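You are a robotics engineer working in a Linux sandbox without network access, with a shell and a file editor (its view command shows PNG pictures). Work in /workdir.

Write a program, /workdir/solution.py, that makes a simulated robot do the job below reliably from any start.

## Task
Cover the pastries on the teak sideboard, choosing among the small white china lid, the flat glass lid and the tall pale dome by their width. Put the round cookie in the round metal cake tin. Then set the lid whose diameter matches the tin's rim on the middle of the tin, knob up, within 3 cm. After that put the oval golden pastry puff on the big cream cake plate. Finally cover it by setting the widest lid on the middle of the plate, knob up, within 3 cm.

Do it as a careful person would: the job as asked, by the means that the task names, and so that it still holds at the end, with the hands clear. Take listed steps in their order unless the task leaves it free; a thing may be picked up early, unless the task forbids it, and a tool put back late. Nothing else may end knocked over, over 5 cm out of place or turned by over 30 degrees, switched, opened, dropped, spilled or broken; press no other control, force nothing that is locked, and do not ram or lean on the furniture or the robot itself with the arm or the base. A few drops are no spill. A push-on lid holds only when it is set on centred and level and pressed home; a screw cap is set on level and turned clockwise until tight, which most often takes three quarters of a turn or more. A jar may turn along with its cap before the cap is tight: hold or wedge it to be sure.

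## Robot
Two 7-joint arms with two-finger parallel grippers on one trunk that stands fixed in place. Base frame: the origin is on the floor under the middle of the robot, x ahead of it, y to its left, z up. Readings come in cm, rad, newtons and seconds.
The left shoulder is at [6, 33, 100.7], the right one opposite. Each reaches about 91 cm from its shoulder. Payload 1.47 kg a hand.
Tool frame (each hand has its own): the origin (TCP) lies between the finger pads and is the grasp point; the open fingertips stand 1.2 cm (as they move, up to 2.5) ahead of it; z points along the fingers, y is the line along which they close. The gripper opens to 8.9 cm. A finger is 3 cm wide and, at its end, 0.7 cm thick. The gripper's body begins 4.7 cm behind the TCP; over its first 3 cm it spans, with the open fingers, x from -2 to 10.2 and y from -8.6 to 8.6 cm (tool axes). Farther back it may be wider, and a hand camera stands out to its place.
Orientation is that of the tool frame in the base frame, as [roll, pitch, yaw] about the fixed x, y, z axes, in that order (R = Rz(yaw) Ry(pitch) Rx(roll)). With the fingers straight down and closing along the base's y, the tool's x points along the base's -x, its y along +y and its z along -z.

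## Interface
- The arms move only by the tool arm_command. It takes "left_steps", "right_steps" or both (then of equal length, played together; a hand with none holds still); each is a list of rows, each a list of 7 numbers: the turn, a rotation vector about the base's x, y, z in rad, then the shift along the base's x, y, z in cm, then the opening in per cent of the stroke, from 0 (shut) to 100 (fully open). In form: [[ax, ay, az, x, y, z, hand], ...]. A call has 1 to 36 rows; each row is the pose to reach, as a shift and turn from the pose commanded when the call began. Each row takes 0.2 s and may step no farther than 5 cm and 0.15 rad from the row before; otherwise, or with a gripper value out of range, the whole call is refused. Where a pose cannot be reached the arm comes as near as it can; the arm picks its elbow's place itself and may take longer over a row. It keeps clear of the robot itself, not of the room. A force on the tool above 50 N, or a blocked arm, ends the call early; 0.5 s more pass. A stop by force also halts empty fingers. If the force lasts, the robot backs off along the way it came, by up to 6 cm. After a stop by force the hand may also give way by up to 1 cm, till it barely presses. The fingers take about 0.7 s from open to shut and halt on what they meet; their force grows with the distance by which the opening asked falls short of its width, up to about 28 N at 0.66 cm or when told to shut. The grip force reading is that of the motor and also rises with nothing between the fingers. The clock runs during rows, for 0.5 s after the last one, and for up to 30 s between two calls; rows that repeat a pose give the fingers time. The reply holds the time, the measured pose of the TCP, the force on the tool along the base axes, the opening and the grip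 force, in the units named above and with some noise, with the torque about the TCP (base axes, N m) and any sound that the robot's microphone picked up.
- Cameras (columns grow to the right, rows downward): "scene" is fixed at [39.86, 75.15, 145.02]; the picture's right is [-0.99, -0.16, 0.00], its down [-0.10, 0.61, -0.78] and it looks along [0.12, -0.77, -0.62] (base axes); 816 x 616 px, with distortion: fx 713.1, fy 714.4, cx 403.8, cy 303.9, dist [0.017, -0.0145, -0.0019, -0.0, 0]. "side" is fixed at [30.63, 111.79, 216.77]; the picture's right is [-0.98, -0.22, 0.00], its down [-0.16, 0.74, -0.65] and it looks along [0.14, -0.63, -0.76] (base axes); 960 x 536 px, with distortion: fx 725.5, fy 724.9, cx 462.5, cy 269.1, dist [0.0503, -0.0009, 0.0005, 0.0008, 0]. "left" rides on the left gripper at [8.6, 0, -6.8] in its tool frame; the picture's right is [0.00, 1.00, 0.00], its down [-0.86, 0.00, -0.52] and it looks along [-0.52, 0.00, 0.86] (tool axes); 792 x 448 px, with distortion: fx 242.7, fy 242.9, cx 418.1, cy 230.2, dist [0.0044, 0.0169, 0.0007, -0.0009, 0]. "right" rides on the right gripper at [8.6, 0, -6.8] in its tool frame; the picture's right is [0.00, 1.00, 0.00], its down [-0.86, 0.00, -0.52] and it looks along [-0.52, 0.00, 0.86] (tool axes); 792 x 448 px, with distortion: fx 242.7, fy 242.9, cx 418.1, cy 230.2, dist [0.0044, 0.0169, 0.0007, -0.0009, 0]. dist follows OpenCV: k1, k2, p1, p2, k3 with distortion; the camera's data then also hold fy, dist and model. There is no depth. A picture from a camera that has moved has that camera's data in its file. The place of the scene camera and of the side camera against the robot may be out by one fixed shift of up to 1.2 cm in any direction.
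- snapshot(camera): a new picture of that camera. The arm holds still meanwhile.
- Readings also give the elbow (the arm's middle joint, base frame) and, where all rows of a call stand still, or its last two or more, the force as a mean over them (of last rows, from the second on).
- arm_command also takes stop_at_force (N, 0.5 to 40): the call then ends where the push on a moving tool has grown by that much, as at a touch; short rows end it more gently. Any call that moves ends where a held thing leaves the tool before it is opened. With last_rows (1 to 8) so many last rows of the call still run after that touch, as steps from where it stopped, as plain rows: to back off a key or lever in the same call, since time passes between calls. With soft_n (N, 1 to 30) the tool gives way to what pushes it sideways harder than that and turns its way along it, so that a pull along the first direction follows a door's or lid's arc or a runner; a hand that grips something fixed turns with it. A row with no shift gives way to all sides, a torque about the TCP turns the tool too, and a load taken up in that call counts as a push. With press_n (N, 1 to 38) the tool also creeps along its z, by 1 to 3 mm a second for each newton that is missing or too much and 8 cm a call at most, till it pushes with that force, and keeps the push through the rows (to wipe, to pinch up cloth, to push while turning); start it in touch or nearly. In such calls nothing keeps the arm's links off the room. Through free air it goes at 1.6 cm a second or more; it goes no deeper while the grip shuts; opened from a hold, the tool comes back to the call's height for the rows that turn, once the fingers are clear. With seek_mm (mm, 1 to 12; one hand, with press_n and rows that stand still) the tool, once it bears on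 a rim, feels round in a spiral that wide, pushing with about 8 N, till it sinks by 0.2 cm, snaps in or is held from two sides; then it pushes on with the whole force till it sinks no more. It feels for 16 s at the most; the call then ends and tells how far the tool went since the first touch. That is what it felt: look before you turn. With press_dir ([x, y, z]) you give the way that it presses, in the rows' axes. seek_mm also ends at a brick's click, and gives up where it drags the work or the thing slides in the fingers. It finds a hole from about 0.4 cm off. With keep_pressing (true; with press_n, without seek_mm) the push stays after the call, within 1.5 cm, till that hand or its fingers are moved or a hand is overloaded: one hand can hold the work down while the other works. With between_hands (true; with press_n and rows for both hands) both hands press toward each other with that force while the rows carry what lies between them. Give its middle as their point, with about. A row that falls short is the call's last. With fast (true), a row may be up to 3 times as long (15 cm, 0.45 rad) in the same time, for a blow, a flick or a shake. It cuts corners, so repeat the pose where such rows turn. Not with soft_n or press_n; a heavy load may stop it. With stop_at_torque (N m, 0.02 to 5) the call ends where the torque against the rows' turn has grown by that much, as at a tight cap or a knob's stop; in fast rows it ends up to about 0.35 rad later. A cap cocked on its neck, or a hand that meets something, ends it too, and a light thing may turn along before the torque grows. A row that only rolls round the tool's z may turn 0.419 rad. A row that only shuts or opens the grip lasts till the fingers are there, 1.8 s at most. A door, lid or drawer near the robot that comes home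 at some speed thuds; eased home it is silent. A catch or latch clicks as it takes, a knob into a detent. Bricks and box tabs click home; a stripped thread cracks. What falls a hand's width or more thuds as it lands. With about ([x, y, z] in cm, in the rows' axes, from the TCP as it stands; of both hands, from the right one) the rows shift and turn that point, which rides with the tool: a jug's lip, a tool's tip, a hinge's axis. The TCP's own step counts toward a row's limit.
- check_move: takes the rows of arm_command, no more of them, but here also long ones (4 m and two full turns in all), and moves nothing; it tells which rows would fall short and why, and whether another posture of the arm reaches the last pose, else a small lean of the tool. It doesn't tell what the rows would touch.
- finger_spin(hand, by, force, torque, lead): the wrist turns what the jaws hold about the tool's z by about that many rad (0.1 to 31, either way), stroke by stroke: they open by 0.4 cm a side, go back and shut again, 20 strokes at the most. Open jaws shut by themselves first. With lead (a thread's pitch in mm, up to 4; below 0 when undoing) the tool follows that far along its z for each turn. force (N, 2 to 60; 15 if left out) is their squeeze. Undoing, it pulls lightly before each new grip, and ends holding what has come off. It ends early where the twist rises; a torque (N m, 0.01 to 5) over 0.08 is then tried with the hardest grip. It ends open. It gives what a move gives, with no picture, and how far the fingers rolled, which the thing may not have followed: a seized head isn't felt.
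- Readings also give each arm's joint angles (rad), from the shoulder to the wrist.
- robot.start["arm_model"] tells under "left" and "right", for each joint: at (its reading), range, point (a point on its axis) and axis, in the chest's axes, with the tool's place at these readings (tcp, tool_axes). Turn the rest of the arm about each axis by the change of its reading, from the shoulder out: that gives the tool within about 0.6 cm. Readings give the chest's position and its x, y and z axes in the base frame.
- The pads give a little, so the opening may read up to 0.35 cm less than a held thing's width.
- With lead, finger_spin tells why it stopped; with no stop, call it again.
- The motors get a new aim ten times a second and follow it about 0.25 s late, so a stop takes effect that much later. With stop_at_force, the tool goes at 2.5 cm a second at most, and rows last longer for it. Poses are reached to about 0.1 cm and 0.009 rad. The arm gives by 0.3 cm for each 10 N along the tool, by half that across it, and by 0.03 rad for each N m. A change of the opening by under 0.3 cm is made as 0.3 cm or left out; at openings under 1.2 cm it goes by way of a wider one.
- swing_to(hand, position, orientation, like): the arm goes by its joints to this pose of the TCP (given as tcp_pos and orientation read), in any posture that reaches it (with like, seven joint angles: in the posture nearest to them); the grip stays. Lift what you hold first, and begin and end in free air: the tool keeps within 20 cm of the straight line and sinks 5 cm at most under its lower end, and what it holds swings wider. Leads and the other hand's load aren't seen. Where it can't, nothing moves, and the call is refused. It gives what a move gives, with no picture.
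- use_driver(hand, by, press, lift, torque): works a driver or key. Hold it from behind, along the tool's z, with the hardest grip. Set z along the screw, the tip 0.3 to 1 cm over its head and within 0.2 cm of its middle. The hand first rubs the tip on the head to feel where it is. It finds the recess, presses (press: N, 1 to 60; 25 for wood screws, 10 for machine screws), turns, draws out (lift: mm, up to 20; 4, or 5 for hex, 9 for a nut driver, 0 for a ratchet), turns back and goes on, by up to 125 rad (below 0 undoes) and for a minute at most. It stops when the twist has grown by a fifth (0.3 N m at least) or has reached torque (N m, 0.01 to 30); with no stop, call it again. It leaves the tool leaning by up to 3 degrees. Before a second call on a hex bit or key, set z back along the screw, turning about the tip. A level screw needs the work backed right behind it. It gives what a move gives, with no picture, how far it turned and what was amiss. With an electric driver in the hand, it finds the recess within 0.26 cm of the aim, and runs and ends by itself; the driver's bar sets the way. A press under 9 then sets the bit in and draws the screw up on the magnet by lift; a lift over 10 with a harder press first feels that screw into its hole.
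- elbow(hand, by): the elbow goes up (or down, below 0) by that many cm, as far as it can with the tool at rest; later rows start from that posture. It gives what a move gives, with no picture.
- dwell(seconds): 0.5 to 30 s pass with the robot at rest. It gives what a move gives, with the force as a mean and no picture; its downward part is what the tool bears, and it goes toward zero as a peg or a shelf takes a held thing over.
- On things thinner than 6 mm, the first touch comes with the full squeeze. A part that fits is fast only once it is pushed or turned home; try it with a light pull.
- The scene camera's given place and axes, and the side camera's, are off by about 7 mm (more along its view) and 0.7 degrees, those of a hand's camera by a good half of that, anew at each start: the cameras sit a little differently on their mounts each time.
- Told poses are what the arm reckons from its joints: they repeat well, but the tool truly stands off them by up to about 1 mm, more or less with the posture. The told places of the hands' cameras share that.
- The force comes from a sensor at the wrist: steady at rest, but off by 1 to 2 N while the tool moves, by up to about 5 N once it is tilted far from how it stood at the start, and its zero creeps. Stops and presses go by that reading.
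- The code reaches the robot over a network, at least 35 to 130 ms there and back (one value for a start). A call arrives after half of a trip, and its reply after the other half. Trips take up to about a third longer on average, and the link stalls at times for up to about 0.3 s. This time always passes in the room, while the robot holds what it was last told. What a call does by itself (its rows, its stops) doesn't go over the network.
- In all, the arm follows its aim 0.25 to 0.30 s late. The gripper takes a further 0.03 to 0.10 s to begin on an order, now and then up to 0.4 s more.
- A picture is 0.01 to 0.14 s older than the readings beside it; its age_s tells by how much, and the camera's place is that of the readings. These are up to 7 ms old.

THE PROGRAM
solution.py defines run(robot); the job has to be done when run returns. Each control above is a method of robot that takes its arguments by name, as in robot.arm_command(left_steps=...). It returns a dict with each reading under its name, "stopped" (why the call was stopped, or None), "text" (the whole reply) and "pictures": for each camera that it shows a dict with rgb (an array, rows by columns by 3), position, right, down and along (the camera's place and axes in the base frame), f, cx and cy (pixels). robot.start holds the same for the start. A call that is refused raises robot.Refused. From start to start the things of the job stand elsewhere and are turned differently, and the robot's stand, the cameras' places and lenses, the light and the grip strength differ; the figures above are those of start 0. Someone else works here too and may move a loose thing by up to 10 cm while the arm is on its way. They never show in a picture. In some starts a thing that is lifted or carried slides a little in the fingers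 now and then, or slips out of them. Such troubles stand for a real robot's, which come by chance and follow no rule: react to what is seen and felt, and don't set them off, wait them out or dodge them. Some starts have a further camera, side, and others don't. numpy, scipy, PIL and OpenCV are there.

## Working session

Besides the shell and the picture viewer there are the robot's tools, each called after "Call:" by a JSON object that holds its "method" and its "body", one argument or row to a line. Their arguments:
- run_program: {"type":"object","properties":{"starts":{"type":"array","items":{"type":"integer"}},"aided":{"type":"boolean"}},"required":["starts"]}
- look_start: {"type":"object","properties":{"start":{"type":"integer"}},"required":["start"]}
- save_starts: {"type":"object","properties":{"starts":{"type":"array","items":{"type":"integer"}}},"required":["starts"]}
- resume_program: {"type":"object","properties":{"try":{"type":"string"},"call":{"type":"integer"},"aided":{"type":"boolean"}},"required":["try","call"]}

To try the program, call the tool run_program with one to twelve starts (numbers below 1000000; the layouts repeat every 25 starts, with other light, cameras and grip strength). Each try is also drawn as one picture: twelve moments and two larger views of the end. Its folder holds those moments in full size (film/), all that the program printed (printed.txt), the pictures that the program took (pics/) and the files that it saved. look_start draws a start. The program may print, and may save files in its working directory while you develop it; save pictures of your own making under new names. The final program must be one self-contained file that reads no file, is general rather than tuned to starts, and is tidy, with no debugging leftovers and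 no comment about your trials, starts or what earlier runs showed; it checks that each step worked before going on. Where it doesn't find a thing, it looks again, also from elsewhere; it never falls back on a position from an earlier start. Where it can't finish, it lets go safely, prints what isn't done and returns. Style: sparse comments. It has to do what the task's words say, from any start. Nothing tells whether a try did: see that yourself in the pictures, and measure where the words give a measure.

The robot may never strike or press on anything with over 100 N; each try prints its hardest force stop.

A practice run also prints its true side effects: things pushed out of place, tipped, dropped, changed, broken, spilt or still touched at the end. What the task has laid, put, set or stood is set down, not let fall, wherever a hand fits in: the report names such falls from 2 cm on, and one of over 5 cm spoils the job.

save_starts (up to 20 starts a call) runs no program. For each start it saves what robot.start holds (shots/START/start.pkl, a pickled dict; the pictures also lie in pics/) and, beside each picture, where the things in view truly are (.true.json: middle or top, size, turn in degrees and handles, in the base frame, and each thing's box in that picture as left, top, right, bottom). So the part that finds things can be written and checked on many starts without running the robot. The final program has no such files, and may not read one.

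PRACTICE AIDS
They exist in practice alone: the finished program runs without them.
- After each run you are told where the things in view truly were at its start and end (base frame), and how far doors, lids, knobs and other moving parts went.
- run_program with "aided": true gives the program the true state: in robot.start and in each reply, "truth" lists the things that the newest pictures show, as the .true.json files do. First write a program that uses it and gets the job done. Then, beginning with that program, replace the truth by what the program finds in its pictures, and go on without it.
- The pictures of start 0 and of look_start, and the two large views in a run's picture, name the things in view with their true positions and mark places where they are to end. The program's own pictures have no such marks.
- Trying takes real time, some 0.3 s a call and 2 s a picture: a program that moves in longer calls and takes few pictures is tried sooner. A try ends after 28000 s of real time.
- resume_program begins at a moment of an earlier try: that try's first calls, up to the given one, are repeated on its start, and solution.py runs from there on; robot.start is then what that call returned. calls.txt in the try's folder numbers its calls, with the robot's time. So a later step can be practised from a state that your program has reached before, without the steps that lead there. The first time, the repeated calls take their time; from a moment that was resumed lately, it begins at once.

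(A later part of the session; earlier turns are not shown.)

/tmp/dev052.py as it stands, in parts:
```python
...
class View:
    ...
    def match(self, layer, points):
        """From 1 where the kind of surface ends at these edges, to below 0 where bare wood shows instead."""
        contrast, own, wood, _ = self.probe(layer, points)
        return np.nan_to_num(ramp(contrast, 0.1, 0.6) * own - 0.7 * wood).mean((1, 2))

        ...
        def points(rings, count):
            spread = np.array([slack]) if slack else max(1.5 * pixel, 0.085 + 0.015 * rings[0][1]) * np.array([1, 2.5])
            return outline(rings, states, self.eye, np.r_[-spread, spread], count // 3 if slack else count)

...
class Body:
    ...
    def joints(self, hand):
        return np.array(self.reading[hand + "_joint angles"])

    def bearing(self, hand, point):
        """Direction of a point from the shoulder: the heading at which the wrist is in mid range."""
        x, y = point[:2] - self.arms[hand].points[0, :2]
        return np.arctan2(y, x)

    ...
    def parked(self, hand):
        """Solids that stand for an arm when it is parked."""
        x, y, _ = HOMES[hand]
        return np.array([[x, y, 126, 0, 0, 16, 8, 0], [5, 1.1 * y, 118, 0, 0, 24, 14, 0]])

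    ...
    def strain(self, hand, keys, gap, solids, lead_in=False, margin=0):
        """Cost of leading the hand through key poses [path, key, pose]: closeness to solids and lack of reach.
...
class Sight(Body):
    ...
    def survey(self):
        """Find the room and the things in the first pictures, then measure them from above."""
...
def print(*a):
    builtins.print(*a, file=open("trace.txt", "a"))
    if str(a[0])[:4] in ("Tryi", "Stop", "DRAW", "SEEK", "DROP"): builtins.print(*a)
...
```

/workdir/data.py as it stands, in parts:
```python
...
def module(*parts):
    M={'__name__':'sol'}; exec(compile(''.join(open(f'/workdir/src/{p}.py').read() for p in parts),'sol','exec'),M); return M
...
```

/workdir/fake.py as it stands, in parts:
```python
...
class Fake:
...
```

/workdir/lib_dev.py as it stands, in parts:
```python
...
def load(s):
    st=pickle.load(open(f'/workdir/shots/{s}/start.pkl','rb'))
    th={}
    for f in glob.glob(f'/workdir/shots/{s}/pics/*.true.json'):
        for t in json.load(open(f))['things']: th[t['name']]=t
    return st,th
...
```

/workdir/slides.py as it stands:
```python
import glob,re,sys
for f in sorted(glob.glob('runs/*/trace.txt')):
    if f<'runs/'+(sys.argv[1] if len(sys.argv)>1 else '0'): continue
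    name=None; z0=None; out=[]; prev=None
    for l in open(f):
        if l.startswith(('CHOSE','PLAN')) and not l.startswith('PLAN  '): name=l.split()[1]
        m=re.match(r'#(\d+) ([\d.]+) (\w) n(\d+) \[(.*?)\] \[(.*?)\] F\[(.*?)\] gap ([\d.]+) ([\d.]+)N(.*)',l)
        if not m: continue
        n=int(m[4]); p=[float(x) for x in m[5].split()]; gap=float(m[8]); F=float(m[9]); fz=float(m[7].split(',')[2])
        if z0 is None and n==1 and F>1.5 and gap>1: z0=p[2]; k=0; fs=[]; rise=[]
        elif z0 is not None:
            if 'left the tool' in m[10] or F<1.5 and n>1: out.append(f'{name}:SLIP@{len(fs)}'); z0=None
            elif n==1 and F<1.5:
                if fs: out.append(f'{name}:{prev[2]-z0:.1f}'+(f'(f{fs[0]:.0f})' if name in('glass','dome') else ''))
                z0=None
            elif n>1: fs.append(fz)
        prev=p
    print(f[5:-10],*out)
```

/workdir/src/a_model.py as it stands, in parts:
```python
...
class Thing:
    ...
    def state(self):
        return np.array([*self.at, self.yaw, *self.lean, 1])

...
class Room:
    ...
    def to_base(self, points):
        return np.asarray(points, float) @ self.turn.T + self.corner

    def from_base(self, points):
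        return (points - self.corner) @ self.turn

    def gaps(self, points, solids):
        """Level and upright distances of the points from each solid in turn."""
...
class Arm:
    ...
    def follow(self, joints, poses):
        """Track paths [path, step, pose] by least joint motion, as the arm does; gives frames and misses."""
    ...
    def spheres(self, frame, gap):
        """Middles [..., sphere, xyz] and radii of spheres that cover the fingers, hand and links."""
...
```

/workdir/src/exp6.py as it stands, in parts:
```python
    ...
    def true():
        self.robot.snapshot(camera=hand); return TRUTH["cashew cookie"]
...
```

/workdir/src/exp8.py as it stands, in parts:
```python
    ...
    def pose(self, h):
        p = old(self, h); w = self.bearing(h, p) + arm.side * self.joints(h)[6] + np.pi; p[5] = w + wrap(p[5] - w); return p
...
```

```bash
cd /workdir && export OMP_NUM_THREADS=1 OPENBLAS_NUM_THREADS=1; cat > upmap2.py <<'EOF'
import sys,time,numpy as np
from fake import *
np.set_printoptions(precision=1,suppress=True,linewidth=200)
n=int(sys.argv[1]); M=module('a_model','b_view','c_motion','c_sight','d_job'); r=Fake(n,M); J=M['Job']
J.view=lambda *a:None; J.fit=lambda self,t,*a:(r.true[t.name].state(),1,1); J.find_room=lambda self,v:setattr(self,'room',r.room); J.align_with_things=lambda *a:None
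j=J(r); r.job=j; j.survey(); ck,puff,tin=j.things[:3]
print(j.hand,[(t.name,r.room.from_base(t.at)[:2].round(1)) for t in j.things],'shoulders',[r.room.from_base(j.arms[h].points[0]) for h in M['HANDS']])
h=j.hand; T=float(sys.argv[2])
print('v\\u',*[f'{u:18d}' for u in range(8,24,2)])
for v in range(8,26,2):
    row=[]
    for u in range(8,24,2):
        ck.at=j.room.to_base([u,v,83])
        if any(np.linalg.norm((ck.at-o.at)[:2])<o.radius+2.5 for o in j.things[1:]): row.append(' '*17+'.'); continue
        solids=np.r_[j.solids(ck),j.parked(M['other'](h))]; easy=j.bearing(h,ck.at)
        def keys(tr):
            p=M['grip_pose'](ck,ck.at,0,tr[:,1],tr[:,0],4.9,0); return np.stack([p+7*M['UP'],p],1)
        b,c=M['search'](lambda tr:j.strain(h,keys(tr),6.5,solids,True),[easy-3,-T],[easy+3,T],size=96)
        K=np.concatenate([j.pose(h)[None,None],keys(b[None])],1); arm=j.arms[h]; skip=M['between'](K[:,:2],9,.5).shape[1]-1
        fr,miss=arm.follow(j.joints(h),M['between'](K,9,.5)); mid,rad=arm.spheres([f[:,skip:] for f in fr],np.array([[6.5]]))
        cl=[(M['outside'](*gp)-rad).min() for gp in j.room.gaps(mid,solids)]
        row.append('%4d h%4d s%-2d%4.1f'%(min(9999,c),np.degrees(b[0]),np.argmin(cl),min(cl))+('m' if miss[0,skip:].max()>.1 else ' '))
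    print('%3d'%v,*row)
EOF
python upmap2.py 10 0.12; python upmap2.py 10 0.2; python upmap2.py 9 0.12
```

```text
right [('cookie', array([ 5.5, 15. ])), ('puff', array([5.9, 5.9])), ('tin', array([13.5, 30.7])), ('plate', array([17.5, 55.7])), ('china lid', array([ 6.5, 72.7])), ('glass lid', array([33.5, 31.7])), ('dome', array([27.2, 11.7]))] shoulders [array([-64.6,  53.2, 100.7]), array([-17.9,   6.6, 100.7])]
v\u                  8                 10                 12                 14                 16                 18                 20                 22
  8                  .                  . 4086 h-214 s4 -4.5m 2596 h-214 s4 -4.7m                  .                  .                  .                  .
 10                  .                  . 3635 h-210 s2 -3.7m 2257 h-210 s2 -4.5m                  .                  .                  .                  .
 12 5831 h-205 s2 -2.9m 4666 h-205 s2 -3.6m 3240 h-206 s2 -3.5m 1620 h-207 s2 -3.2m                  .                  .                  .                  .
 14 5287 h-200 s2 -2.4m 4000 h-201 s2 -2.5m 2669 h-202 s2 -2.8m  987 h-203 s2 -2.1m                  .                  .                  .                  .
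 16 4523 h-196 s2 -1.2m 3335 h-198 s2 -1.5m 1961 h-199 s2 -1.7m  384 h-200 s2 -1.1                   .                  .                  .                  .
 18 3720 h-193 s9  0.1m 2542 h-194 s9 -0.4m 1473 h -19 s2 -1.5m  382 h-197 s15-1.2   541 h 131 s9 -1.6                   .                  .                  .
 20 3098 h-189 s9 -0.2m                  .                  .                  .                  .                  .                  .                  .
 22                  .                  .                  .                  .                  .                  .                  .                  .
 24                  .                  .                  .                  .                  .                  .                  .                  .
right [('cookie', array([ 5.5, 15. ])), ('puff', array([5.9, 5.9])), ('tin', array([13.5, 30.7])), ('plate', array([17.5, 55.7])), ('china lid', array([ 6.5, 72.7])), ('glass lid', array([33.5, 31.7])), ('dome', array([27.2, 11.7]))] shoulders [array([-64.6,  53.2, 100.7]), array([-17.9,   6.6, 100.7])]
v\u                  8                 10                 12                 14                 16                 18                 20                 22
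  8                  .                  . 2338 h-213 s4 -4.4m 1367 h-197 s2 -4.2                   .                  .                  .                  .
 10                  .                  . 1957 h-210 s2 -4.0m 1105 h-179 s2 -3.8                   .                  .                  .                  .
 12 4281 h-205 s2 -3.1m 2978 h-205 s2 -3.4m 1298 h-206 s2 -2.7m  723 h-177 s15-2.5                   .                  .                  .                  .
 14 3648 h-200 s2 -2.2m 2282 h-201 s2 -2.2m  649 h-202 s2 -1.6m  509 h-203 s2 -1.7                   .                  .                  .                  .
 16 2835 h-196 s2 -0.6m 1503 h-198 s2 -0.8m  524 h  -5 s2 -1.9   368 h-200 s15-1.0                   .                  .                  .                  .
 18 2340 h-193 s9 -1.0m  823 h-194 s9 -0.5m  230 h  -2 s9 -0.6   382 h -21 s9 -1.2   453 h  68 s15-1.7                   .                  .                  .
 20 1704 h-189 s9 -1.2m                  .                  .                  .                  .                  .                  .                  .
 22                  .                  .                  .                  .                  .                  .                  .                  .
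 24                  .                  .                  .                  .                  .                  .                  .                  .
left [('cookie', array([ 3.5, 13.1])), ('puff', array([12.2, 12.9])), ('tin', array([13.5, 30.7])), ('plate', array([17.5, 55.7])), ('china lid', array([ 6.5, 72.7])), ('glass lid', array([33.5, 31.7])), ('dome', array([27.2, 11.7]))] shoulders [array([-34.5,  68.7, 100.7]), array([-34.5,   2.7, 100.7])]
v\u                  8                 10                 12                 14                 16                 18                 20                 22
  8  448 h  99 s8  0.0m                  .                  .                  .                  .                  .                  .                  .
 10                  .                  .                  .                  .                  .                  .                  .                  .
 12                  .                  .                  .                  .                  .                  .                  .                  .
 14                  .                  .                  .                  .                  .                  .                  .                  .
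 16                  .                  .                  .                  .                  .                  .                  .                  .
 18   24 h  96 s9  1.2                   .                  .                  .  332 h-217 s8 -1.0                   .                  .                  .
 20   21 h-114 s8  0.9                   .                  .                  .                  .                  .                  .                  .
 22                  .                  .                  .                  .                  .                  .                  .                  .
 24                  .                  .                  .                  .                  .                  .                  .                  .
```

```bash
cd /workdir && cat > holds.py <<'EOF'
import glob,re,sys
want=sys.argv[1]; out=[]
for f in sorted(glob.glob('runs/*/trace.txt')):
    if f<'runs/'+sys.argv[2]: continue
    name=None; cur=None
    for l in open(f):
        if l.startswith(('CHOSE','PLAN')) and not l.startswith('PLAN  '): name=l.split()[1]
        m=re.match(r'#(\d+) ([\d.]+) (\w) n(\d+) \[(.*?)\] \[(.*?)\] F\[(.*?)\] gap ([\d.]+) ([\d.]+)N(.*)',l)
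        if not m or name!=want: continue
        n=int(m[4]); p=[float(x) for x in m[5].split()]; a=[float(x) for x in m[6].split()]; gap=float(m[8]); F=float(m[9])
        if cur is None:
            if n>1 and prevF>1.5: cur=dict(run=f[5:-10],tilt=a[1],roll=a[0],g=[(prevg,prevF,p[2])],slip=False)
        if cur is not None:
            if n==1 and F<1.5: out.append(cur); cur=None
            else:
                cur['g'].append((gap,F,p[2]))
                if F<1.5: cur['slip']=True; out.append(cur); cur=None
        prevF,prevg=F,gap
    prevF=0
quiet=[]
for c in out:
    gs=[g for g,_,_ in c['g'][1:]]
    if c['slip'] or max(gs)-min(gs)>float(sys.argv[3]): print(c['run'],'L%d'%(int(c['run'].split('start')[1])%25),'tilt',c['tilt'],'roll',c['roll'],'SLIP'*c['slip'],' '.join(f'{g}/{F:.0f}@{z:.0f}' for g,F,z in c['g']))
    else: quiet.append(int(c['tilt']))
print(len(quiet),sorted(quiet))
EOF
sed -i 's/^want=/prevF=0; want=/' holds.py; python holds.py cookie 024 0.025
```

```text
025_start0 L0 tilt 1.0 roll -0.0 SLIP 4.83/6@86 5.04/0@86
028_start109 L9 tilt -16.0 roll 0.0 SLIP 4.74/10@87 4.74/10@87 4.33/0@88
028_start109 L9 tilt -16.0 roll 0.0 SLIP 4.85/7@86 4.85/7@86 4.85/7@88 4.48/0@93
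028_start308 L8 tilt 1.0 roll 0.0 SLIP 4.99/9@86 4.99/9@86 4.99/9@88 4.99/8@93 4.99/9@87 4.08/0@86
028_start410 L10 tilt 25.0 roll 0.0 SLIP 4.91/8@87 4.91/8@87 4.91/8@88 4.52/0@93
028_start410 L10 tilt 26.0 roll -0.0  4.89/6@87 4.89/6@87 4.84/5@88 4.84/6@93 4.84/5@88 4.84/5@86
030_start109 L9 tilt -6.0 roll -0.0  5.0/13@86 5.0/12@86 5.0/13@88 4.96/12@93 4.96/10@87 4.96/10@86 4.96/20@86
030_start410 L10 tilt 25.0 roll -0.0 SLIP 4.84/8@87 4.84/8@87 4.48/0@88
030_start410 L10 tilt 23.0 roll 0.0 SLIP 4.89/5@87 4.89/5@87 4.89/6@87 4.61/0@87
030_start410 L10 tilt 23.0 roll -0.0 SLIP 4.84/8@87 4.84/8@87 4.84/7@88 4.48/0@93
030_start412 L12 tilt -17.0 roll -0.0  4.84/7@86 4.84/6@86 4.84/6@88 4.8/6@93 4.8/6@88 4.8/6@86 4.8/6@86
052_start3023 L23 tilt -2.0 roll -0.0  4.97/9@86 4.97/9@86 4.97/9@88 4.93/8@93 4.93/7@87 4.93/7@86 4.93/8@86
052_start3060 L10 tilt 27.0 roll 0.0  4.88/8@87 4.88/8@87 4.84/8@87 4.84/8@87 4.84/8@88 4.84/8@86 4.84/8@86
072_start4009 L9 tilt -17.0 roll 0.0 SLIP 4.84/13@86 4.84/13@86 4.16/0@88
33 [-18, -6, -6, -6, -4, -4, -3, -2, -2, -2, -2, -2, 1, 1, 1, 1, 1, 1, 2, 2, 2, 2, 3, 5, 9, 17, 25, 26, 27, 27, 27, 27, 27]
```

```bash
cd /workdir && python holds.py puff 045 0.12 | cut -c1-200; python holds.py glass 024 0.05 | cut -c1-200;  python holds.py dome 024 0.05 | cut -c1-200
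```

```text
051_start3021 L21 tilt 46.0 roll -2.0 SLIP 4.92/21@86 4.95/0@86
052_start3035 L10 tilt 57.0 roll -3.0 SLIP 3.4/17@87 3.65/1@87
052_start3060 L10 tilt 37.0 roll 12.0 SLIP 5.08/6@87 4.72/0@87
052_start3060 L10 tilt 36.0 roll 7.0  4.84/5@87 4.72/3@87 4.6/8@87 4.6/7@87 4.6/7@87 4.6/7@88 4.6/7@87 4.6/7@86
072_start4010 L10 tilt 28.0 roll 2.0 SLIP 4.14/9@87 3.85/0@87
22 [-23, -21, -19, -7, 6, 8, 8, 15, 20, 21, 24, 28, 31, 32, 36, 38, 41, 56, 57, 57, 57, 57]
024_start13 L13 tilt 45.0 roll 0.0  3.57/28@89 3.57/27@89 3.54/27@91 3.47/26@96 3.47/26@96 3.47/26@95
026_start308 L8 tilt 47.0 roll -0.0  3.55/24@89 3.6/24@89 3.55/24@90 3.55/24@96 3.55/24@96 3.55/24@100 3.55/24@96 3.55/24@93 3.55/24@100 3.55/24@96 3.55/24@93 3.55/24@100 3.55/24@96 3.55/24@93 3.55/24
026_start311 L11 tilt 43.0 roll -0.0  3.55/24@89 3.55/24@89 3.55/24@90 3.48/24@96 3.48/24@96 3.48/23@94
030_start308 L8 tilt 46.0 roll -0.0  3.55/24@89 3.55/24@89 3.48/24@93 3.48/24@97 3.48/24@96 3.48/24@95 3.48/24@94
052_start3035 L10 tilt 50.0 roll -0.0  3.59/28@89 3.59/28@89 0.0/17@92
052_start3035 L10 tilt 48.0 roll 1.0  3.55/28@89 3.55/27@89 3.55/28@94 3.48/27@97 3.48/27@96 3.48/27@95 3.48/27@94
084_start6110 L10 tilt 30.0 roll 0.0 SLIP 3.57/28@90 3.6/0@90
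44 [30, 38, 39, 41, 41, 42, 42, 44, 44, 44, 44, 44, 45, 45, 45, 45, 45, 45, 46, 46, 46, 46, 46, 46, 46, 46, 46, 46, 47, 47, 47, 47, 47, 47, 47, 48, 48, 48, 48, 49, 50, 56, 57, 60]
024_start13 L13 tilt 46.0 roll 0.0  2.55/28@98 2.55/28@98 0.0/21@99
028_start308 L8 tilt 49.0 roll 0.0  2.57/24@98 2.57/24@98 0.0/19@99
35 [38, 40, 45, 46, 46, 46, 47, 47, 47, 47, 48, 48, 48, 48, 49, 50, 50, 51, 51, 51, 52, 54, 56, 56, 57, 58, 58, 58, 59, 60, 62, 62, 65, 71, 73]
```

```bash
cd /workdir && for r in runs/03[1-4]_*; do echo "== $r"; grep RES $r/printed.txt | cut -c1-260; done; python slides.py 045 | head -50; grep -n -i "cookie" shots/10/pics/*scene.true.json | head -3; python - <<'EOF'
import json,glob
for t in json.load(open(glob.glob('/workdir/shots/10/pics/*scene.true.json')[0]))['things']:
    if t['name'] in('cashew cookie','glass pot lid','round cake tin','back blind slat'): print(t)
EOF
```

```text
== runs/031_start35
RES off 0 tilt 25 gap 4.96 9.2N: | 2s x-0.0 z-0.0 a0 9N | 4s x-0.0 z0.0 a0 8N | 7s x0.0 z0.0 a0 8N | 9s x-0.0 z-0.0 a0 9N | 11s x-0.0 z0.1 a0 8N | 13s x-0.0 z0.0 a0 9N | 16s x0.0 z0.1 a0 9N
RES off 0 tilt 25 gap 4.92 9.0N: | 2s x-0.0 z0.1 a1 9N | 4s x0.0 z0.0 a0 8N | 6s x-0.0 z0.1 a0 9N | 9s x0.0 z0.1 a0 9N | 11s x0.0 z0.1 a0 8N | 13s x-0.0 z0.0 a0 9N | 16s x0.0 z0.0 a0 9N
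RES off -0.3 tilt 25 gap 4.88 8.5N: | 2s x0.0 z0.1 a0 8N | 4s x0.0 z0.0 a0 8N | 6s x0.1 z0.1 a0 8N | 9s x0.0 z0.1 a0 8N | 11s x-0.0 z0.1 a0 8N | 13s x0.1 z0.0 a0 8N | 16s x0.1 z0.0 a0 8N
RES off -0.3 tilt 25 gap 4.88 7.3N: | 2s x0.0 z0.1 a0 8N | 4s x-0.1 z0.1 a0 7N | 6s x-0.0 z0.0 a0 7N | 9s x-0.1 z0.1 a0 7N | 11s x0.0 z0.0 a0 7N | 13s x-0.0 z0.0 a0 6N | 16s x-0.0 z0.1 a0 7N
RES off -0.15 tilt 25 gap 4.92 8.3N: | 2s x0.0 z0.0 a0 8N | 4s x-0.0 z0.1 a0 8N | 6s x0.0 z0.1 a1 8N | 9s x0.1 z0.1 a0 8N | 11s x0.0 z0.1 a0 8N | 13s x0.0 z0.0 a2 7N | 16s x0.1 z0.0 a2 7N
RES off 0.15 tilt 25 gap 4.88 5.8N: | 2s x-0.0 z0.1 a1 6N | 4s x-0.1 z0.1 a0 6N | 7s x-0.1 z0.1 a0 6N | 9s x-0.1 z0.1 a0 6N | 11s x-0.1 z0.1 a0 6N | 14s x-0.1 z0.0 a0 5N | 16s x-0.1 z0.1 a0 5N
RES off 0.3 tilt 25 gap 4.84 7.4N: | 2s x0.1 z0.1 a1 7N | 4s x0.0 z0.1 a1 7N | 6s x-0.0 z0.0 a0 8N | 9s x-0.0 z0.1 a0 7N | 11s x-0.0 z0.1 a0 8N | 13s x0.1 z0.1 a0 7N | 16s x0.0 z0.1 a0 8N
RES off -0.5 tilt 25 gap 4.84 5.1N: | 2s x-0.0 z0.0 a0 5N | 4s x0.1 z0.0 a1 5N | 7s x0.0 z0.1 a0 5N | 9s x-0.0 z0.1 a1 4N | 11s x-0.1 z0.1 a0 5N | 14s x0.0 z0.0 a1 5N | 16s x-0.0 z0.1 a1 5N
RES off -0.7 tilt 25 gap 4.84 10.0N: | 2s x-0.1 z0.0 a0 10N | 4s x-0.0 z0.0 a0 10N | 6s x-0.1 z0.0 a0 10N | 9s x-0.0 z0.1 a0 10N | 11s x-0.0 z0.0 a0 10N | 13s x-0.1 z0.0 a0 10N | 16s x-0.0 z0.1 a0 10N
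== runs/031_start410
RES off 0 tilt 25 gap 4.84 7.8N: | 2s x0.1 z0.0 a1 7N | 4s x-0.0 z0.1 a0 7N | 7s x0.0 z0.1 a1 8N | 9s x0.1 z0.0 a0 8N | 11s x0.0 z0.1 a1 7N | 14s x-0.0 z0.1 a0 8N | 16s x0.0 z0.0 a1 8N
RES off 0 tilt 25 gap 4.84 6.3N: | 2s x0.0 z0.0 a0 6N | 4s x0.0 z0.1 a1 6N | 6s x-0.0 z0.1 a0 6N | 9s x-0.0 z0.1 a0 6N | 11s x-0.0 z0.0 a0 7N | 14s x0.0 z0.1 a1 6N | 16s x0.0 z0.1 a0 7N
RES off -0.3 tilt 25 gap 4.84 6.4N: | 2s x0.0 z0.1 a0 6N | 4s x0.0 z0.1 a0 7N | 6s x-0.1 z0.1 a1 6N | 9s x0.0 z0.1 a0 7N | 11s x0.0 z-0.0 a0 6N | 14s x0.0 z0.0 a0 6N | 16s x0.0 z0.0 a0 6N
RES off -0.3 tilt 25 gap 4.84 6.0N: | 2s x-0.1 z0.1 a0 6N | 4s x-0.1 z0.1 a0 6N | 6s x0.0 z0.1 a0 6N | 9s x0.0 z0.0 a0 6N | 11s x0.0 z0.0 a0 6N | 14s x0.0 z0.1 a0 6N | 16s x0.0 z-0.0 a1 6N
RES off -0.15 tilt 25 gap 4.84 6.3N: | 2s x0.1 z0.0 a1 7N | 4s x0.1 z0.0 a1 6N | 6s x0.0 z0.0 a0 6N | 9s x0.1 z0.1 a0 7N | 11s x0.1 z0.0 a1 6N | 13s x0.0 z0.0 a0 6N | 16s x-0.0 z0.1 a0 6N
RES off 0.15 tilt 25 gap 4.84 6.4N: | 2s x0.1 z0.0 a0 6N | 4s x0.0 z0.0 a1 6N | 7s x-0.0 z0.1 a0 7N | 9s x-0.1 z-0.0 a5 6N | 11s x0.0 z-0.0 a4 6N | 14s x0.0 z0.0 a5 6N | 16s x-0.0 z-0.0 a5 6N
RES off 0.3 tilt 25 gap 4.84 5.7N: | 2s x0.0 z0.1 a0 5N | 4s x0.0 z0.1 a1 5N | 6s x0.0 z0.1 a0 5N | 9s x-0.1 z0.1 a0 6N | 11s x0.0 z0.1 a0 5N | 14s x0.0 z0.1 a0 6N | 16s x0.0 z0.0 a1 5N
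RES off -0.5 tilt 25 gap 4.84 5.6N: | 2s x-0.1 z0.1 a0 5N | 4s x0.0 z0.1 a1 5N | 7s x-0.1 z0.0 a0 5N | 9s x-0.1 z0.0 a4 6N | 11s x-0.1 z0.1 a4 5N | 14s x0.0 z0.1 a4 5N | 16s x-0.1 z0.1 a4 5N
RES off -0.7 tilt 25 gap 4.84 7.4N: | 2s x0.0 z0.0 a1 8N | 4s x0.1 z0.1 a0 8N | 7s x0.0 z0.0 a1 8N | 9s x0.1 z0.1 a1 8N | 11s x0.1 z0.1 a1 7N | 14s x0.0 z0.1 a0 8N | 16s x0.0 z0.1 a1 8N
== runs/032_start35
RES off 0 tilt 25 gap 4.88 6.7N: | 1s x-0.0 z0.0 a0 6N | 3s x-0.0 z0.1 a0 7N | 4s x-0.1 z0.1 a0 6N | 6s x0.0 z0.1 a0 6N | 7s x0.1 z0.0 a0 6N | 9s x0.1 z0.1 a1 6N
RES off 0.2 tilt 25 gap 4.88 5.4N: | 1s x0.1 z0.1 a1 5N | 3s x0.0 z0.0 a0 5N | 4s x0.1 z0.1 a1 4N | 6s x0.0 z0.1 a0 5N | 7s x0.1 z0.1 a0 5N | 9s x0.1 z0.1 a0 5N
RES off -0.3 tilt 25 gap 4.84 5.7N: | 1s x-0.1 z0.1 a0 6N | 3s x0.0 z0.0 a3 6N | 4s x-0.1 z0.1 a4 5N | 6s x-0.0 z0.1 a3 6N | 7s x-0.1 z0.1 a4 5N | 9s x-0.1 z0.1 a4 5N
RES off 0 tilt 26 gap 5.0 14.0N: | 2s x0.0 z0.1 a0 13N | 4s x0.0 z0.1 a1 14N | 5s x0.0 z0.1 a0 13N | 6s x0.1 z0.1 a0 14N | 8s x-0.0 z0.0 a0 13N | 10s x-0.0 z0.1 a1 11N
RES off 0.2 tilt 25 gap 4.96 10.3N: | 1s x-0.0 z0.1 a0 10N | 3s x-0.0 z0.1 a0 10N | 4s x-1.0 z-2.6 a0 0N SLIP
RES off -0.3 tilt 25 gap 4.96 8.7N: | 2s x0.1 z0.0 a0 8N | 3s x0.1 z0.0 a1 8N | 5s x0.0 z0.1 a0 9N | 6s x0.1 z0.1 a1 8N | 8s x0.1 z0.0 a0 8N | 9s x0.1 z0.0 a1 8N
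RES off 0 tilt 25 gap 5.0 11.4N: | 1s x-0.2 z0.0 a2 9N | 3s x-0.3 z0.1 a1 8N | 4s x-0.4 z0.0 a2 8N | 6s x-0.3 z0.1 a1 8N | 7s x-0.4 z0.1 a2 7N | 9s x-0.3 z0.1 a4 8N
RES off -0.6 tilt 25 gap 4.84 5.8N: | 2s x0.1 z-0.0 a0 6N | 3s x0.1 z0.0 a4 6N | 4s x0.1 z0.0 a3 7N | 6s x0.0 z-0.0 a7 6N | 7s x-0.0 z0.0 a7 6N | 9s x0.0 z-0.0 a7 6N
== runs/032_start410
RES off 0 tilt 25 gap 3.0 0.5N: | 1s x-4.8 z-0.5 a0 0N SLIP
RES off 0.2 tilt 26 gap 2.8 0.1N: | 4s x-4.7 z2.1 a0 0N SLIP
RES off -0.3 tilt 25 gap 2.8 0.2N: | 4s x-4.6 z1.8 a0 0N SLIP
RES off 0 tilt 25 gap 2.8 0.1N: | 4s x-5.2 z1.8 a0 0N SLIP
RES off 0.2 tilt 26 gap 2.8 0.1N: | 4s x-5.5 z1.9 a0 0N SLIP
RES off -0.3 tilt 26 gap 2.8 0.0N: | 4s x-4.6 z0.4 a0 0N SLIP
RES off 0 tilt 25 gap 2.8 0.0N: | 4s x-5.1 z1.0 a0 0N SLIP
RES off -0.6 tilt 25 gap 4.48 6.0N: | 2s x-0.4 z-0.0 a0 0N SLIP
== runs/033_start1010
== runs/033_start1012
== runs/033_start1019
== runs/033_start1022
== runs/033_start1023
== runs/034_start1000
== runs/034_start1001
== runs/034_start1002
== runs/034_start1003
== runs/034_start1004
== runs/034_start1005
== runs/034_start1006
== runs/034_start1007
== runs/034_start1008
== runs/034_start1009
051_start3021 cookie:0.6 glass:6.0(f-3) puff:SLIP@0 puff:0.0 puff:0.8 dome:1.0(f-2)
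052_start3021 cookie:0.6 glass:6.0(f-3) puff:0.1 puff:0.8 dome:1.0(f-2)
052_start3023 cookie:0.5 glass:6.0(f-3) puff:0.8 dome:1.0(f-1)
052_start3035 cookie:0.5 glass:SLIP@1 glass:6.1(f-2) puff:-0.0 puff:SLIP@0 puff:0.8 dome:1.0(f-2)
052_start3060 cookie:0.1 cookie:0.5 glass:0.0(f-2) glass:6.0(f-2) puff:SLIP@0 puff:0.1 puff:0.8 dome:0.9(f-2)
056_start4002 cookie:0.5 glass:6.0(f-2) puff:0.0 puff:0.8 dome:1.0(f-1)
056_start4007 cookie:0.6 glass:5.9(f-2) puff:-0.0 puff:0.8 dome:1.0(f-2)
065_start4002
072_start2021 cookie:SLIP@0
072_start3035 cookie:0.5 glass:6.1(f-2) puff:-0.0 puff:0.8 dome:1.1(f-2)
072_start4002 cookie:0.5 glass:0.0(f-2) glass:6.0(f-2) puff:-0.0 puff:0.8 dome:1.0(f-1)
072_start4004 cookie:0.4 glass:6.0(f-2) puff:0.8 dome:1.0(f-2)
072_start4009 cookie:SLIP@1 cookie:0.5 glass:6.4(f-3) puff:0.8 dome:1.0(f-0)
072_start4010 cookie:0.6 glass:6.0(f-3) puff:-0.0 puff:SLIP@0 puff:SLIP@0 puff:0.8 dome:1.4(f-2)
077_start5035 cookie:0.6 glass:0.0(f-3) glass:6.0(f-3)
082_start5035
084_start6110 cookie:0.6 glass:-0.0(f-2) glass:SLIP@0 glass:6.2(f-3) puff:-0.0 puff:0.9 dome:1.4(f-2)
1:{"time_s": 0.0, "things": [{"name": "cashew cookie", "centre": [28.6, -43.6, 83.4], "size": [4.8, 4.8, 0.9], "yaw": 121.0, "tilt": 0, "foot_top_z": [83.0, 83.9], "box": [351, 176, 390, 207]}, {"name": "round cake tin", "centre": [45.3, -38.2, 86.0], "size": [17.1, 18.0, 6.0], "yaw": -135.0, "tilt": 0, "foot_top_z": [83.0, 89.0], "box": [272, 212, 424, 359]}, {"name": "glass pot lid", "centre": [60.1, -51.6, 85.2], "size": [17.8, 17.8, 4.4], "yaw": -135.0, "tilt": 0, "foot_top_z": [83.0, 87.4], "box": [137, 287, 273, 426]}, {"name": "curry puff", "centre": [22.4, -50.3, 84.3], "size": [6.8, 3.8, 2.5], "yaw": 108.0, "tilt": 0, "foot_top_z": [83.0, 85.5], "box": [320, 125, 374, 152]}, {"name":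 "cake plate", "centre": [65.8, -23.3, 83.9], "size": [25.9, 25.9, 1.8], "yaw": -135.0, "tilt": 0, "foot_top_z": [83.0, 84.8], "box": [256, 371, 520, 617]}, {"name": "cake dome", "centre": [41.6, -61.3, 89.5], "size": [19.8, 20.8, 13.1], "yaw": -135.0, "tilt": 0, "foot_top_z": [83.0, 96.1], "box": [113, 112, 287, 282]}, {"name": "china mug lid", "centre": [70.0, -3.5, 84.5], "size": [8.1, 8.1, 3.0], "yaw": -135.0, "tilt": 0, "foot_top_z": [83.0, 86.0], "box": [508, 566, 592, 617]}, {"name": "drinking glass", "centre": [82.0, -4.2, 88.8], "size": [6.5, 6.5, 11.5], "yaw": -135.0, "tilt": 180, "foot_top_z": [83.0, 94.5]}]}
{'name': 'cashew cookie', 'centre': [28.6, -43.6, 83.4], 'size': [4.8, 4.8, 0.9], 'yaw': 121.0, 'tilt': 0, 'foot_top_z': [83.0, 83.9], 'box': [351, 176, 390, 207]}
{'name': 'round cake tin', 'centre': [45.3, -38.2, 86.0], 'size': [17.1, 18.0, 6.0], 'yaw': -135.0, 'tilt': 0, 'foot_top_z': [83.0, 89.0], 'box': [272, 212, 424, 359]}
{'name': 'glass pot lid', 'centre': [60.1, -51.6, 85.2], 'size': [17.8, 17.8, 4.4], 'yaw': -135.0, 'tilt': 0, 'foot_top_z': [83.0, 87.4], 'box': [137, 287, 273, 426]}
```

```bash
cd /workdir && cat > corner.py <<'EOF'
import glob,re,sys,pickle,numpy as np
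from data import module
M=module('a_model')
for f in sorted(glob.glob('runs/*/trace.txt')):
    if f<'runs/024': continue
    try: L=pickle.load(open(f.replace('trace.txt','views.pkl'),'rb'))
    except Exception: continue
    name=None; cur=None; prev=None; n0=int(f.split('start')[1].split('/')[0])
    for l in open(f):
        if l.startswith(('CHOSE','PLAN')) and not l.startswith('PLAN  '): name=l.split()[1]
        m=re.match(r'#(\d+) ([\d.]+) (\w) n(\d+) \[(.*?)\] \[(.*?)\] F\[(.*?)\] gap ([\d.]+) ([\d.]+)N(.*)',l)
        if not m or name!='cookie' and '031' not in f and '032' not in f: continue
        k=int(m[1]); n=int(m[4]); p=np.r_[[float(x) for x in m[5].split()],np.radians([float(x) for x in m[6].split()])]; gap=float(m[8]); F=float(m[9])
        if cur is None and n>1 and prev and prev[2]>1.5 and abs(p[4])>.2:
            v=[x for x in L if x['n']<=k and 'cashew cookie' in x['truth']]
            if v: c=np.array(v[-1]['truth']['cashew cookie']['centre'])
            else:
                import json; c=np.array([t for t in json.load(open(glob.glob(f'shots/{n0%25}/pics/*scene.true.json')[0]))['things'] if 'cookie' in t['name']][0]['centre'])
            q=prev[0]; x,y,z=M['tool_axes'](q).T; cor=q[:3]+z*M['fingertip'](prev[1])-np.sign(q[4])*1.5*x
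            s=(c-cor)[:2]@[np.cos(q[5]),np.sin(q[5])]*np.sign(q[4])
            cur=f"{f[5:-10]} tilt {np.degrees(q[4]):.0f} s {s:.2f} lat {(c-cor)@y:.2f} cz {cor[2]:.2f} gap {prev[1]} F {prev[2]} {'' if v else 'notruth'}"
        if cur and F<1.5: print(cur,'SLIP z%.0f'%p[2] if n>1 else 'ok'); cur=None
        prev=(p,gap,F)
EOF
python corner.py
```

```text
026_start310 tilt 26 s 0.04 lat -0.11 cz 83.04 gap 4.84 F 6.3  ok
028_start109 tilt -16 s 0.46 lat 0.09 cz 83.38 gap 4.74 F 10.2  SLIP z88
028_start109 tilt -16 s 0.45 lat 0.06 cz 83.04 gap 4.85 F 7.1  SLIP z93
028_start219 tilt 17 s 0.41 lat -0.06 cz 83.05 gap 5.0 F 10.9  ok
028_start410 tilt 24 s 0.27 lat -0.15 cz 83.06 gap 4.91 F 8.4  SLIP z93
028_start410 tilt 25 s 0.18 lat -0.09 cz 83.06 gap 4.89 F 6.1  ok
030_start410 tilt 25 s 0.09 lat 0.02 cz 83.06 gap 4.84 F 8.0  SLIP z88
030_start410 tilt 24 s 0.28 lat -0.13 cz 83.04 gap 4.89 F 5.4  SLIP z87
030_start410 tilt 23 s 0.08 lat -0.07 cz 83.03 gap 4.84 F 7.5  SLIP z93
030_start412 tilt -17 s 0.10 lat 0.12 cz 83.09 gap 4.84 F 7.2  ok
031_start35 tilt 25 s 0.24 lat 0.05 cz 83.03 gap 4.96 F 9.2  ok
031_start35 tilt 25 s 0.02 lat -0.21 cz 83.05 gap 4.92 F 9.0  ok
031_start35 tilt 25 s -0.12 lat -0.13 cz 83.07 gap 4.88 F 8.5  ok
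031_start35 tilt 25 s 0.06 lat -0.18 cz 83.05 gap 4.88 F 7.3  ok
031_start35 tilt 25 s 0.32 lat -0.21 cz 83.07 gap 4.92 F 8.3  ok
031_start35 tilt 25 s 0.35 lat -0.14 cz 83.06 gap 4.88 F 5.8  ok
031_start35 tilt 25 s 0.23 lat -0.21 cz 83.04 gap 4.84 F 7.4  ok
031_start35 tilt 25 s -0.69 lat -0.21 cz 83.06 gap 4.84 F 5.1  ok
031_start35 tilt 25 s 0.01 lat -0.26 cz 83.08 gap 4.84 F 10.0  ok
031_start410 tilt 25 s 0.17 lat -0.02 cz 83.05 gap 4.84 F 7.8  ok
031_start410 tilt 25 s 0.44 lat 0.02 cz 83.04 gap 4.84 F 6.3  ok
031_start410 tilt 25 s 0.15 lat 0.04 cz 83.05 gap 4.84 F 6.4  ok
031_start410 tilt 25 s 0.51 lat 0.12 cz 83.05 gap 4.84 F 6.0  ok
031_start410 tilt 25 s 0.48 lat 0.12 cz 83.04 gap 4.84 F 6.3  ok
031_start410 tilt 25 s 0.63 lat -0.02 cz 83.03 gap 4.84 F 6.4  ok
031_start410 tilt 25 s 0.54 lat -0.08 cz 83.06 gap 4.84 F 5.7  ok
031_start410 tilt 25 s -0.31 lat 0.05 cz 83.05 gap 4.84 F 5.6  ok
031_start410 tilt 25 s 0.29 lat 0.05 cz 83.06 gap 4.84 F 7.4  ok
032_start35 tilt 25 s 0.21 lat -0.00 cz 83.06 gap 4.88 F 6.7  ok
032_start35 tilt 25 s 0.26 lat -0.21 cz 83.05 gap 4.88 F 5.4  ok
032_start35 tilt 25 s -0.40 lat -0.17 cz 83.03 gap 4.84 F 5.7  SLIP z87
032_start35 tilt 26 s 2.63 lat 0.91 cz 83.06 gap 5.0 F 14.0  ok
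032_start35 tilt 25 s 0.30 lat -0.04 cz 83.05 gap 4.96 F 10.3  SLIP z88
032_start35 tilt 25 s 0.85 lat 1.02 cz 83.04 gap 4.96 F 8.7  ok
032_start35 tilt 25 s 0.37 lat -0.23 cz 83.07 gap 5.0 F 11.4  ok
032_start35 tilt 25 s -0.10 lat -0.23 cz 83.04 gap 4.84 F 5.8  ok
032_start410 tilt 25 s 4.16 lat 4.52 cz 83.50 gap 4.48 F 6.0  SLIP z86
052_start3035 tilt 26 s 0.11 lat -0.24 cz 83.03 gap 4.88 F 8.6  ok
052_start3060 tilt 27 s 0.08 lat 0.13 cz 83.07 gap 4.88 F 7.7  ok
052_start3060 tilt 24 s 0.19 lat -0.15 cz 83.07 gap 4.92 F 6.9  ok
072_start3035 tilt 27 s 0.13 lat -0.26 cz 83.03 gap 4.88 F 8.8  ok
072_start4009 tilt -17 s 0.27 lat 0.01 cz 83.06 gap 4.84 F 13.2  SLIP z88
072_start4009 tilt -17 s 0.30 lat 0.08 cz 83.06 gap 4.88 F 13.2  ok
072_start4010 tilt 27 s 0.14 lat -0.07 cz 83.03 gap 4.88 F 13.9  ok
077_start5035 tilt 27 s 0.11 lat -0.23 cz 83.03 gap 4.88 F 9.3  ok
084_start6110 tilt 26 s 0.15 lat -0.07 cz 83.05 gap 4.83 F 8.5  ok
```

```bash
cd /workdir && grep -E '^PLAN|^CHOSE|^Try|^DRAW|^SEEK|^Stop|FIT puff' runs/077_start5035/trace.txt | awk '/PLAN puff/{f=1} f' | head -50 | cut -c1-190; grep -c . runs/083_start6120/calls.txt; sed -n 25,50p runs/083_start6120/calls.txt | tr '\n' ';'
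```

```text
PLAN puff right cost 82.6 hd -178 tilt 42 roll 5 swing 87 shy 0.0 short 0.1 aside [-0.84  0.33] span 6.7 skew 73 V [4.6 1.3 6.  2.6] H [-0.  6. 10. 10. 10. 10.  7.  2.  2.  2.] cpu 0.36
PLAN    binds s1:0.9@2/b0 s2:1.3@3/b31 s15:0.1@5/b5 miss 0.04 @ 0 of 20
PLAN puff left cost 127.6 hd -120 tilt 57 roll 7 swing 27 shy 0.0 short 0.7 aside [1.52 4.83] span 5.4 skew -49 V [4.6 1.3 6.  2.6] H [-0.  6. 10. 10. 10. 10.  7.  2.  2.  2.] cpu 0.39
PLAN    binds s9:0.6@7/b9 s13:0.5@7/b9 miss 0.02 @ 15 of 19
PLAN puff right cost 81.5 hd -174 tilt 41 roll 6 swing 96 shy 0.0 short 0.1 aside [-0.4   1.52] span 6.7 skew 77 V [4.6 1.3 6.  2.6] H [-0.  6. 10. 10. 10. 10.  7.  2.  2.  2.] cpu 1.10
PLAN    binds s1:1.1@2/b0 s2:1.1@3/b31 s15:0.0@5/b5 miss 0.04 @ 0 of 20
PLAN puff left cost 131.1 hd -94 tilt 56 roll -12 swing 21 shy 0.0 short 0.1 aside [1.03 1.76] span 4.9 skew -23 V [4.6 1.3 6.  2.6] H [-0.  6. 10. 10. 10. 10.  7.  2.  2.  2.] cpu 1.26
PLAN    binds miss 0.05 @ 15 of 19
CHOSE puff r82!
PLAN puff right cost 114.8 hd -184 tilt 37 roll 10 swing 17 shy 0.0 short 0.3 aside [0.67 3.06] span 6.6 skew 67 V [] H [0. 0. 0. 0. 1. 1. 1. 1. 1. 1.] cpu 0.29
PLAN    binds s1:0.9@3/b0 s2:-0.0@3/b31 s9:0.6@14/b19 s13:-0.0@14/b19 miss 0.1 @ 2 of 17
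PLAN puff left cost 117.8 hd -111 tilt 57 roll -4 swing 23 shy 0.0 short 0.1 aside [-0.08  3.28] span 5.4 skew -41 V [] H [0. 0. 0. 0. 1. 1. 1. 1. 1. 1.] cpu 0.32
PLAN    binds s9:0.8@14/b5 s13:1.0@12/b5 miss 0.05 @ 14 of 16
PLAN puff right cost 96.0 hd -161 tilt 39 roll -3 swing -29 shy 0.0 short 0.7 aside [-0.78 -1.38] span 6.8 skew 89 V [] H [0. 0. 0. 0. 1. 1. 1. 1. 1. 1.] cpu 0.87
PLAN    binds s1:1.3@2/b20 s2:0.4@3/b31 s9:1.3@14/b19 s13:1.1@14/b19 s15:0.3@14/b8 miss 0.03 @ 5 of 17
PLAN puff left cost 115.1 hd -111 tilt 56 roll -3 swing 25 shy 0.0 short 0.5 aside [2.59 2.8 ] span 5.4 skew -41 V [] H [0. 0. 0. 0. 1. 1. 1. 1. 1. 1.] cpu 0.95
PLAN    binds s9:0.9@14/b5 s13:1.1@12/b5 miss 0.01 @ 2 of 16
CHOSE puff r96!
   FIT puff v1 #84 0.91 (was 0.85) [ 22.05 -50.29  83.  ] yaw 109 lean [0. 0.] moved 0.5 err 0.4 tilt 0 cpu 0.0
   FIT puff v1 #86 0.42 (was 0.00) [ 27.84 -57.14  83.  ] yaw 108 lean [0. 0.] moved 9.0 err 0.1 tilt 0 cpu 0.2
   FIT puff v3 #90 1.26 (was 1.22) [ 27.49 -57.22  83.  ] yaw 110 lean [0. 0.] moved 0.4 err 0.3 tilt 0 cpu 0.1
   FIT puff v1 #90 0.79 (was 0.76) [ 27.5  -57.18  83.  ] yaw 111 lean [0. 0.] moved 0.0 err 0.3 tilt 0 cpu 0.0
PLAN puff right cost 483.5 hd -186 tilt 22 roll 11 swing 85 shy 0.0 short 0.6 aside [-0.69  0.44] span 6.4 skew 63 V [-0.2  5.   1.   9.3] H [-0.  6. 10. 10. 10. 10.  7.  2.  2.  2.] cpu 0.3
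PLAN    binds s1:-0.1@2/b0 s2:-1.3@2/b32 s3:1.4@3/b31 s4:-1.3@2/b30 s15:-1.6@2/b19 miss 0.04 @ 8 of 20
PLAN puff left cost 1615.6 hd -94 tilt 57 roll -5 swing -1 shy 0.0 short 1.0 aside [ 0.09 -1.56] span 4.7 skew -25 V [-0.2  5.   1.   9.3] H [-0.  6. 10. 10. 10. 10.  7.  2.  2.  2.] cpu 0.3
PLAN    binds miss 3.75 @ 1 of 18
PLAN puff right cost 464.9 hd -187 tilt 21 roll 11 swing 72 shy 0.0 short 0.0 aside [1.12 1.21] span 6.4 skew 63 V [-0.2  5.   1.   9.3] H [-0.  6. 10. 10. 10. 10.  7.  2.  2.  2.] cpu 0.93
PLAN    binds s1:-0.0@2/b0 s2:-1.4@2/b32 s3:1.2@3/b31 s4:-1.5@2/b30 s15:-1.5@2/b19 miss 0.04 @ 8 of 20
PLAN puff left cost 1607.7 hd -82 tilt 57 roll -14 swing 54 shy 0.0 short 0.6 aside [-1.1  -2.32] span 4.5 skew -12 V [-0.2  5.   1.   9.3] H [-0.  6. 10. 10. 10. 10.  7.  2.  2.  2.] cpu 1.
PLAN    binds miss 3.63 @ 1 of 18
CHOSE puff r465!
PLAN puff right cost 625.7 hd -175 tilt 29 roll 10 swing -3 shy 0.0 short 0.0 aside [-1.91 -1.81] span 6.7 skew 74 V [] H [0. 0. 0. 0. 1. 1. 1. 1. 1. 1.] cpu 0.25
PLAN    binds s1:0.2@2/b20 s2:-0.4@2/b32 s4:0.8@2/b30 s13:1.4@14/b19 s15:-2.3@2/b7 miss 0.04 @ 6 of 17
PLAN puff left cost 1542.2 hd -82 tilt 57 roll -14 swing 16 shy 0.0 short 0.4 aside [ 2.22 -1.03] span 4.4 skew -12 V [] H [0. 0. 0. 0. 1. 1. 1. 1. 1. 1.] cpu 0.32
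PLAN    binds s15:0.6@14/b0 miss 11.9 @ 14 of 15
PLAN puff right cost 610.8 hd -187 tilt 25 roll 8 swing 3 shy 0.0 short 0.0 aside [-0.15  0.46] span 6.4 skew 63 V [] H [0. 0. 0. 0. 1. 1. 1. 1. 1. 1.] cpu 0.77
PLAN    binds s1:-0.3@2/b5 s2:-0.8@2/b32 s4:-1.5@2/b30 s15:-2.1@2/b19 miss 0.04 @ 7 of 17
PLAN puff left cost 1532.3 hd -116 tilt 57 roll 14 swing 11 shy 0.0 short 0.0 aside [ 0.51 -1.62] span 5.0 skew -46 V [] H [0. 0. 0. 0. 1. 1. 1. 1. 1. 1.] cpu 1.00
PLAN    binds s9:1.3@13/b8 s13:1.2@13/b8 s15:0.1@13/b0 miss 10.89 @ 14 of 15
CHOSE puff r611!
DRAW puff [ 27.49 -57.22  83.  ] [ 28.43 -45.81  83.  ]
Trying again: the puff is out of reach
SEEK puff
   FIT puff v3 #94 1.40 (was 1.39) [ 27.75 -57.34  83.  ] yaw 112 lean [0. 0.] moved 0.3 err 0.2 tilt 0 cpu 0.5
   FIT puff v3 #97 1.40 (was 1.39) [ 27.75 -57.33  83.  ] yaw 110 lean [0. 0.] moved 0.0 err 0.1 tilt 0 cpu 0.1
   FIT puff v1 #97 0.91 (was 0.91) [ 27.81 -57.38  83.  ] yaw 109 lean [0. 0.] moved 0.1 err 0.2 tilt 0 cpu 0.0
PLAN puff right cost 499.3 hd -186 tilt 22 roll 12 swing 57 shy 0.0 short 0.0 aside [ 0.47 -0.28] span 6.5 skew 64 V [-0.8  5.   1.1  8.8] H [-0.  6. 10. 10. 10. 10.  7.  2.  2.  2.] cpu 0.3
PLAN    binds s1:0.2@2/b0 s2:-1.1@3/b31 s4:-0.7@2/b30 s15:-1.7@2/b7 miss 0.07 @ 4 of 20
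PLAN puff left cost 1700.8 hd -92 tilt 57 roll -6 swing -4 shy 0.0 short 0.9 aside [-1.6  -1.81] span 4.6 skew -23 V [-0.8  5.   1.1  8.8] H [-0.  6. 10. 10. 10. 10.  7.  2.  2.  2.] cpu 0.3
PLAN    binds miss 3.88 @ 1 of 18
112
25 42.5 s arm_command;26 44.8 s arm_command;27 46.2 s arm_command;28 47.3 s arm_command;29 48.6 s arm_command;30 48.7 s snapshot;31 48.8 s snapshot;32 49.1 s snapshot;33 54.9 s arm_command;34 55.0 s snapshot;35 55.1 s snapshot;36 55.2 s snapshot;37 59.8 s arm_command;38 59.9 s snapshot;39 62.1 s arm_command;40 62.2 s snapshot;41 62.3 s snapshot;42 62.5 s snapshot;43 71.5 s arm_command;44 71.6 s snapshot;45 71.7 s snapshot;46 71.9 s snapshot;47 72.5 s snapshot;48 72.6 s snapshot;49 72.8 s snapshot;50 80.7 s arm_command;
```

```bash
cd /workdir && ls runs/083_start6120/pics | head -40 | tr '\n' ' '; cat mont.py; nproc; cat src/aided_tail.py
```

```text
000_left.json 000_left.png 000_right.json 000_right.png 000_scene.json 000_scene.png 000_side.json 000_side.png 006_left.json 006_left.png 008_left.json 008_left.png 009_scene.json 009_scene.png 010_side.json 010_side.png 013_left.json 013_left.png 018_left.json 018_left.png 019_scene.json 019_scene.png 020_side.json 020_side.png 027_left.json 027_left.png 028_scene.json 028_scene.png 029_side.json 029_side.png 036_left.json 036_left.png 037_scene.json 037_scene.png 038_side.json 038_side.png 041_left.json 041_left.png 042_scene.json 042_scene.png import sys,cv2,numpy as np
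out=sys.argv[1]; cols=int(sys.argv[2]); sc=float(sys.argv[3]); fs=sys.argv[4:]
ims=[cv2.imread(f) for f in fs]; 
ims=[cv2.resize(i,None,fx=sc,fy=sc,interpolation=cv2.INTER_AREA) for i in ims]
H=max(i.shape[0] for i in ims); W=max(i.shape[1] for i in ims)
rows=(len(ims)+cols-1)//cols; o=np.zeros((rows*H,cols*W,3),np.uint8)
for k,(i,f) in enumerate(zip(ims,fs)):
    cv2.putText(i,'/'.join(f.split('/')[-3::2]),(3,12),0,.4,(0,255,0),1); o[k//cols*H:k//cols*H+i.shape[0],k%cols*W:k%cols*W+i.shape[1]]=i
cv2.imwrite(out,o)
2


_plan = Job.plan_grip
def plan_grip(self, hand, thing, goal, path, size):
    t0 = time.process_time(); g, v = _plan(self, hand, thing, goal, path, size)
    print(f"PLAN {thing.name} {hand} cost {v:.1f} hd {np.degrees(g.heading):.0f} tilt {np.degrees(g.tilt):.0f} roll {np.degrees(g.roll):.0f} swing {np.degrees(g.swing):.0f} shy {g.shy:.1f} short {g.short:.1f} aside {g.aside[:2]} span {g.span:.1f} skew {np.degrees(wrap(2 * (g.heading - thing.yaw)) / 2):.0f} V {np.array([p[0][:2] for p in path[1:3]]).ravel().round(1)} H {self.arch(thing, thing.at + path[-1][0], goal).round()} cpu {time.process_time() - t0:.2f}")
    if v > 40:
        keys = np.stack([self.pose(hand), g.hover(), g.pose(thing.at), *g.drawn_out(), *self.way_over(g, g.drawn_out()[-1], thing.at + path[-1][0], goal)])[None]
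        arm = self.arms[hand]; skip = between(keys[:, :2], 9, .5).shape[1] - 1; P = between(keys, 9, .5)
        fr, miss = arm.follow(self.joints(hand), P); mid, rad = arm.spheres([f[:, skip:] for f in fr], np.reshape(thing.opening(g.heading), (1, 1))); out = []
        for i, gp in enumerate(self.room.gaps(mid, self.solids(thing))):
            c = (outside(*gp) - rad)[0]; k = np.unravel_index(c.argmin(), c.shape)
            if c.min() < 1.5: out.append(f"s{i}:{c.min():.1f}@{k[0]}/b{k[1]}")
        print("PLAN    binds", *out, "miss", miss[0, skip:].max().round(2), "@", miss[0, skip:].argmax(), "of", P.shape[1] - skip)
    return g, v
Job.plan_grip = plan_grip

_choose = Job.choose_grip
def choose_grip(self, thing, goal):
    g, v = _choose(self, thing, goal); print(f"CHOSE {thing.name} {g.hand[0]}{v:.0f}" + "!" * bool(g.shaky())); return g, v
Job.choose_grip = choose_grip
```

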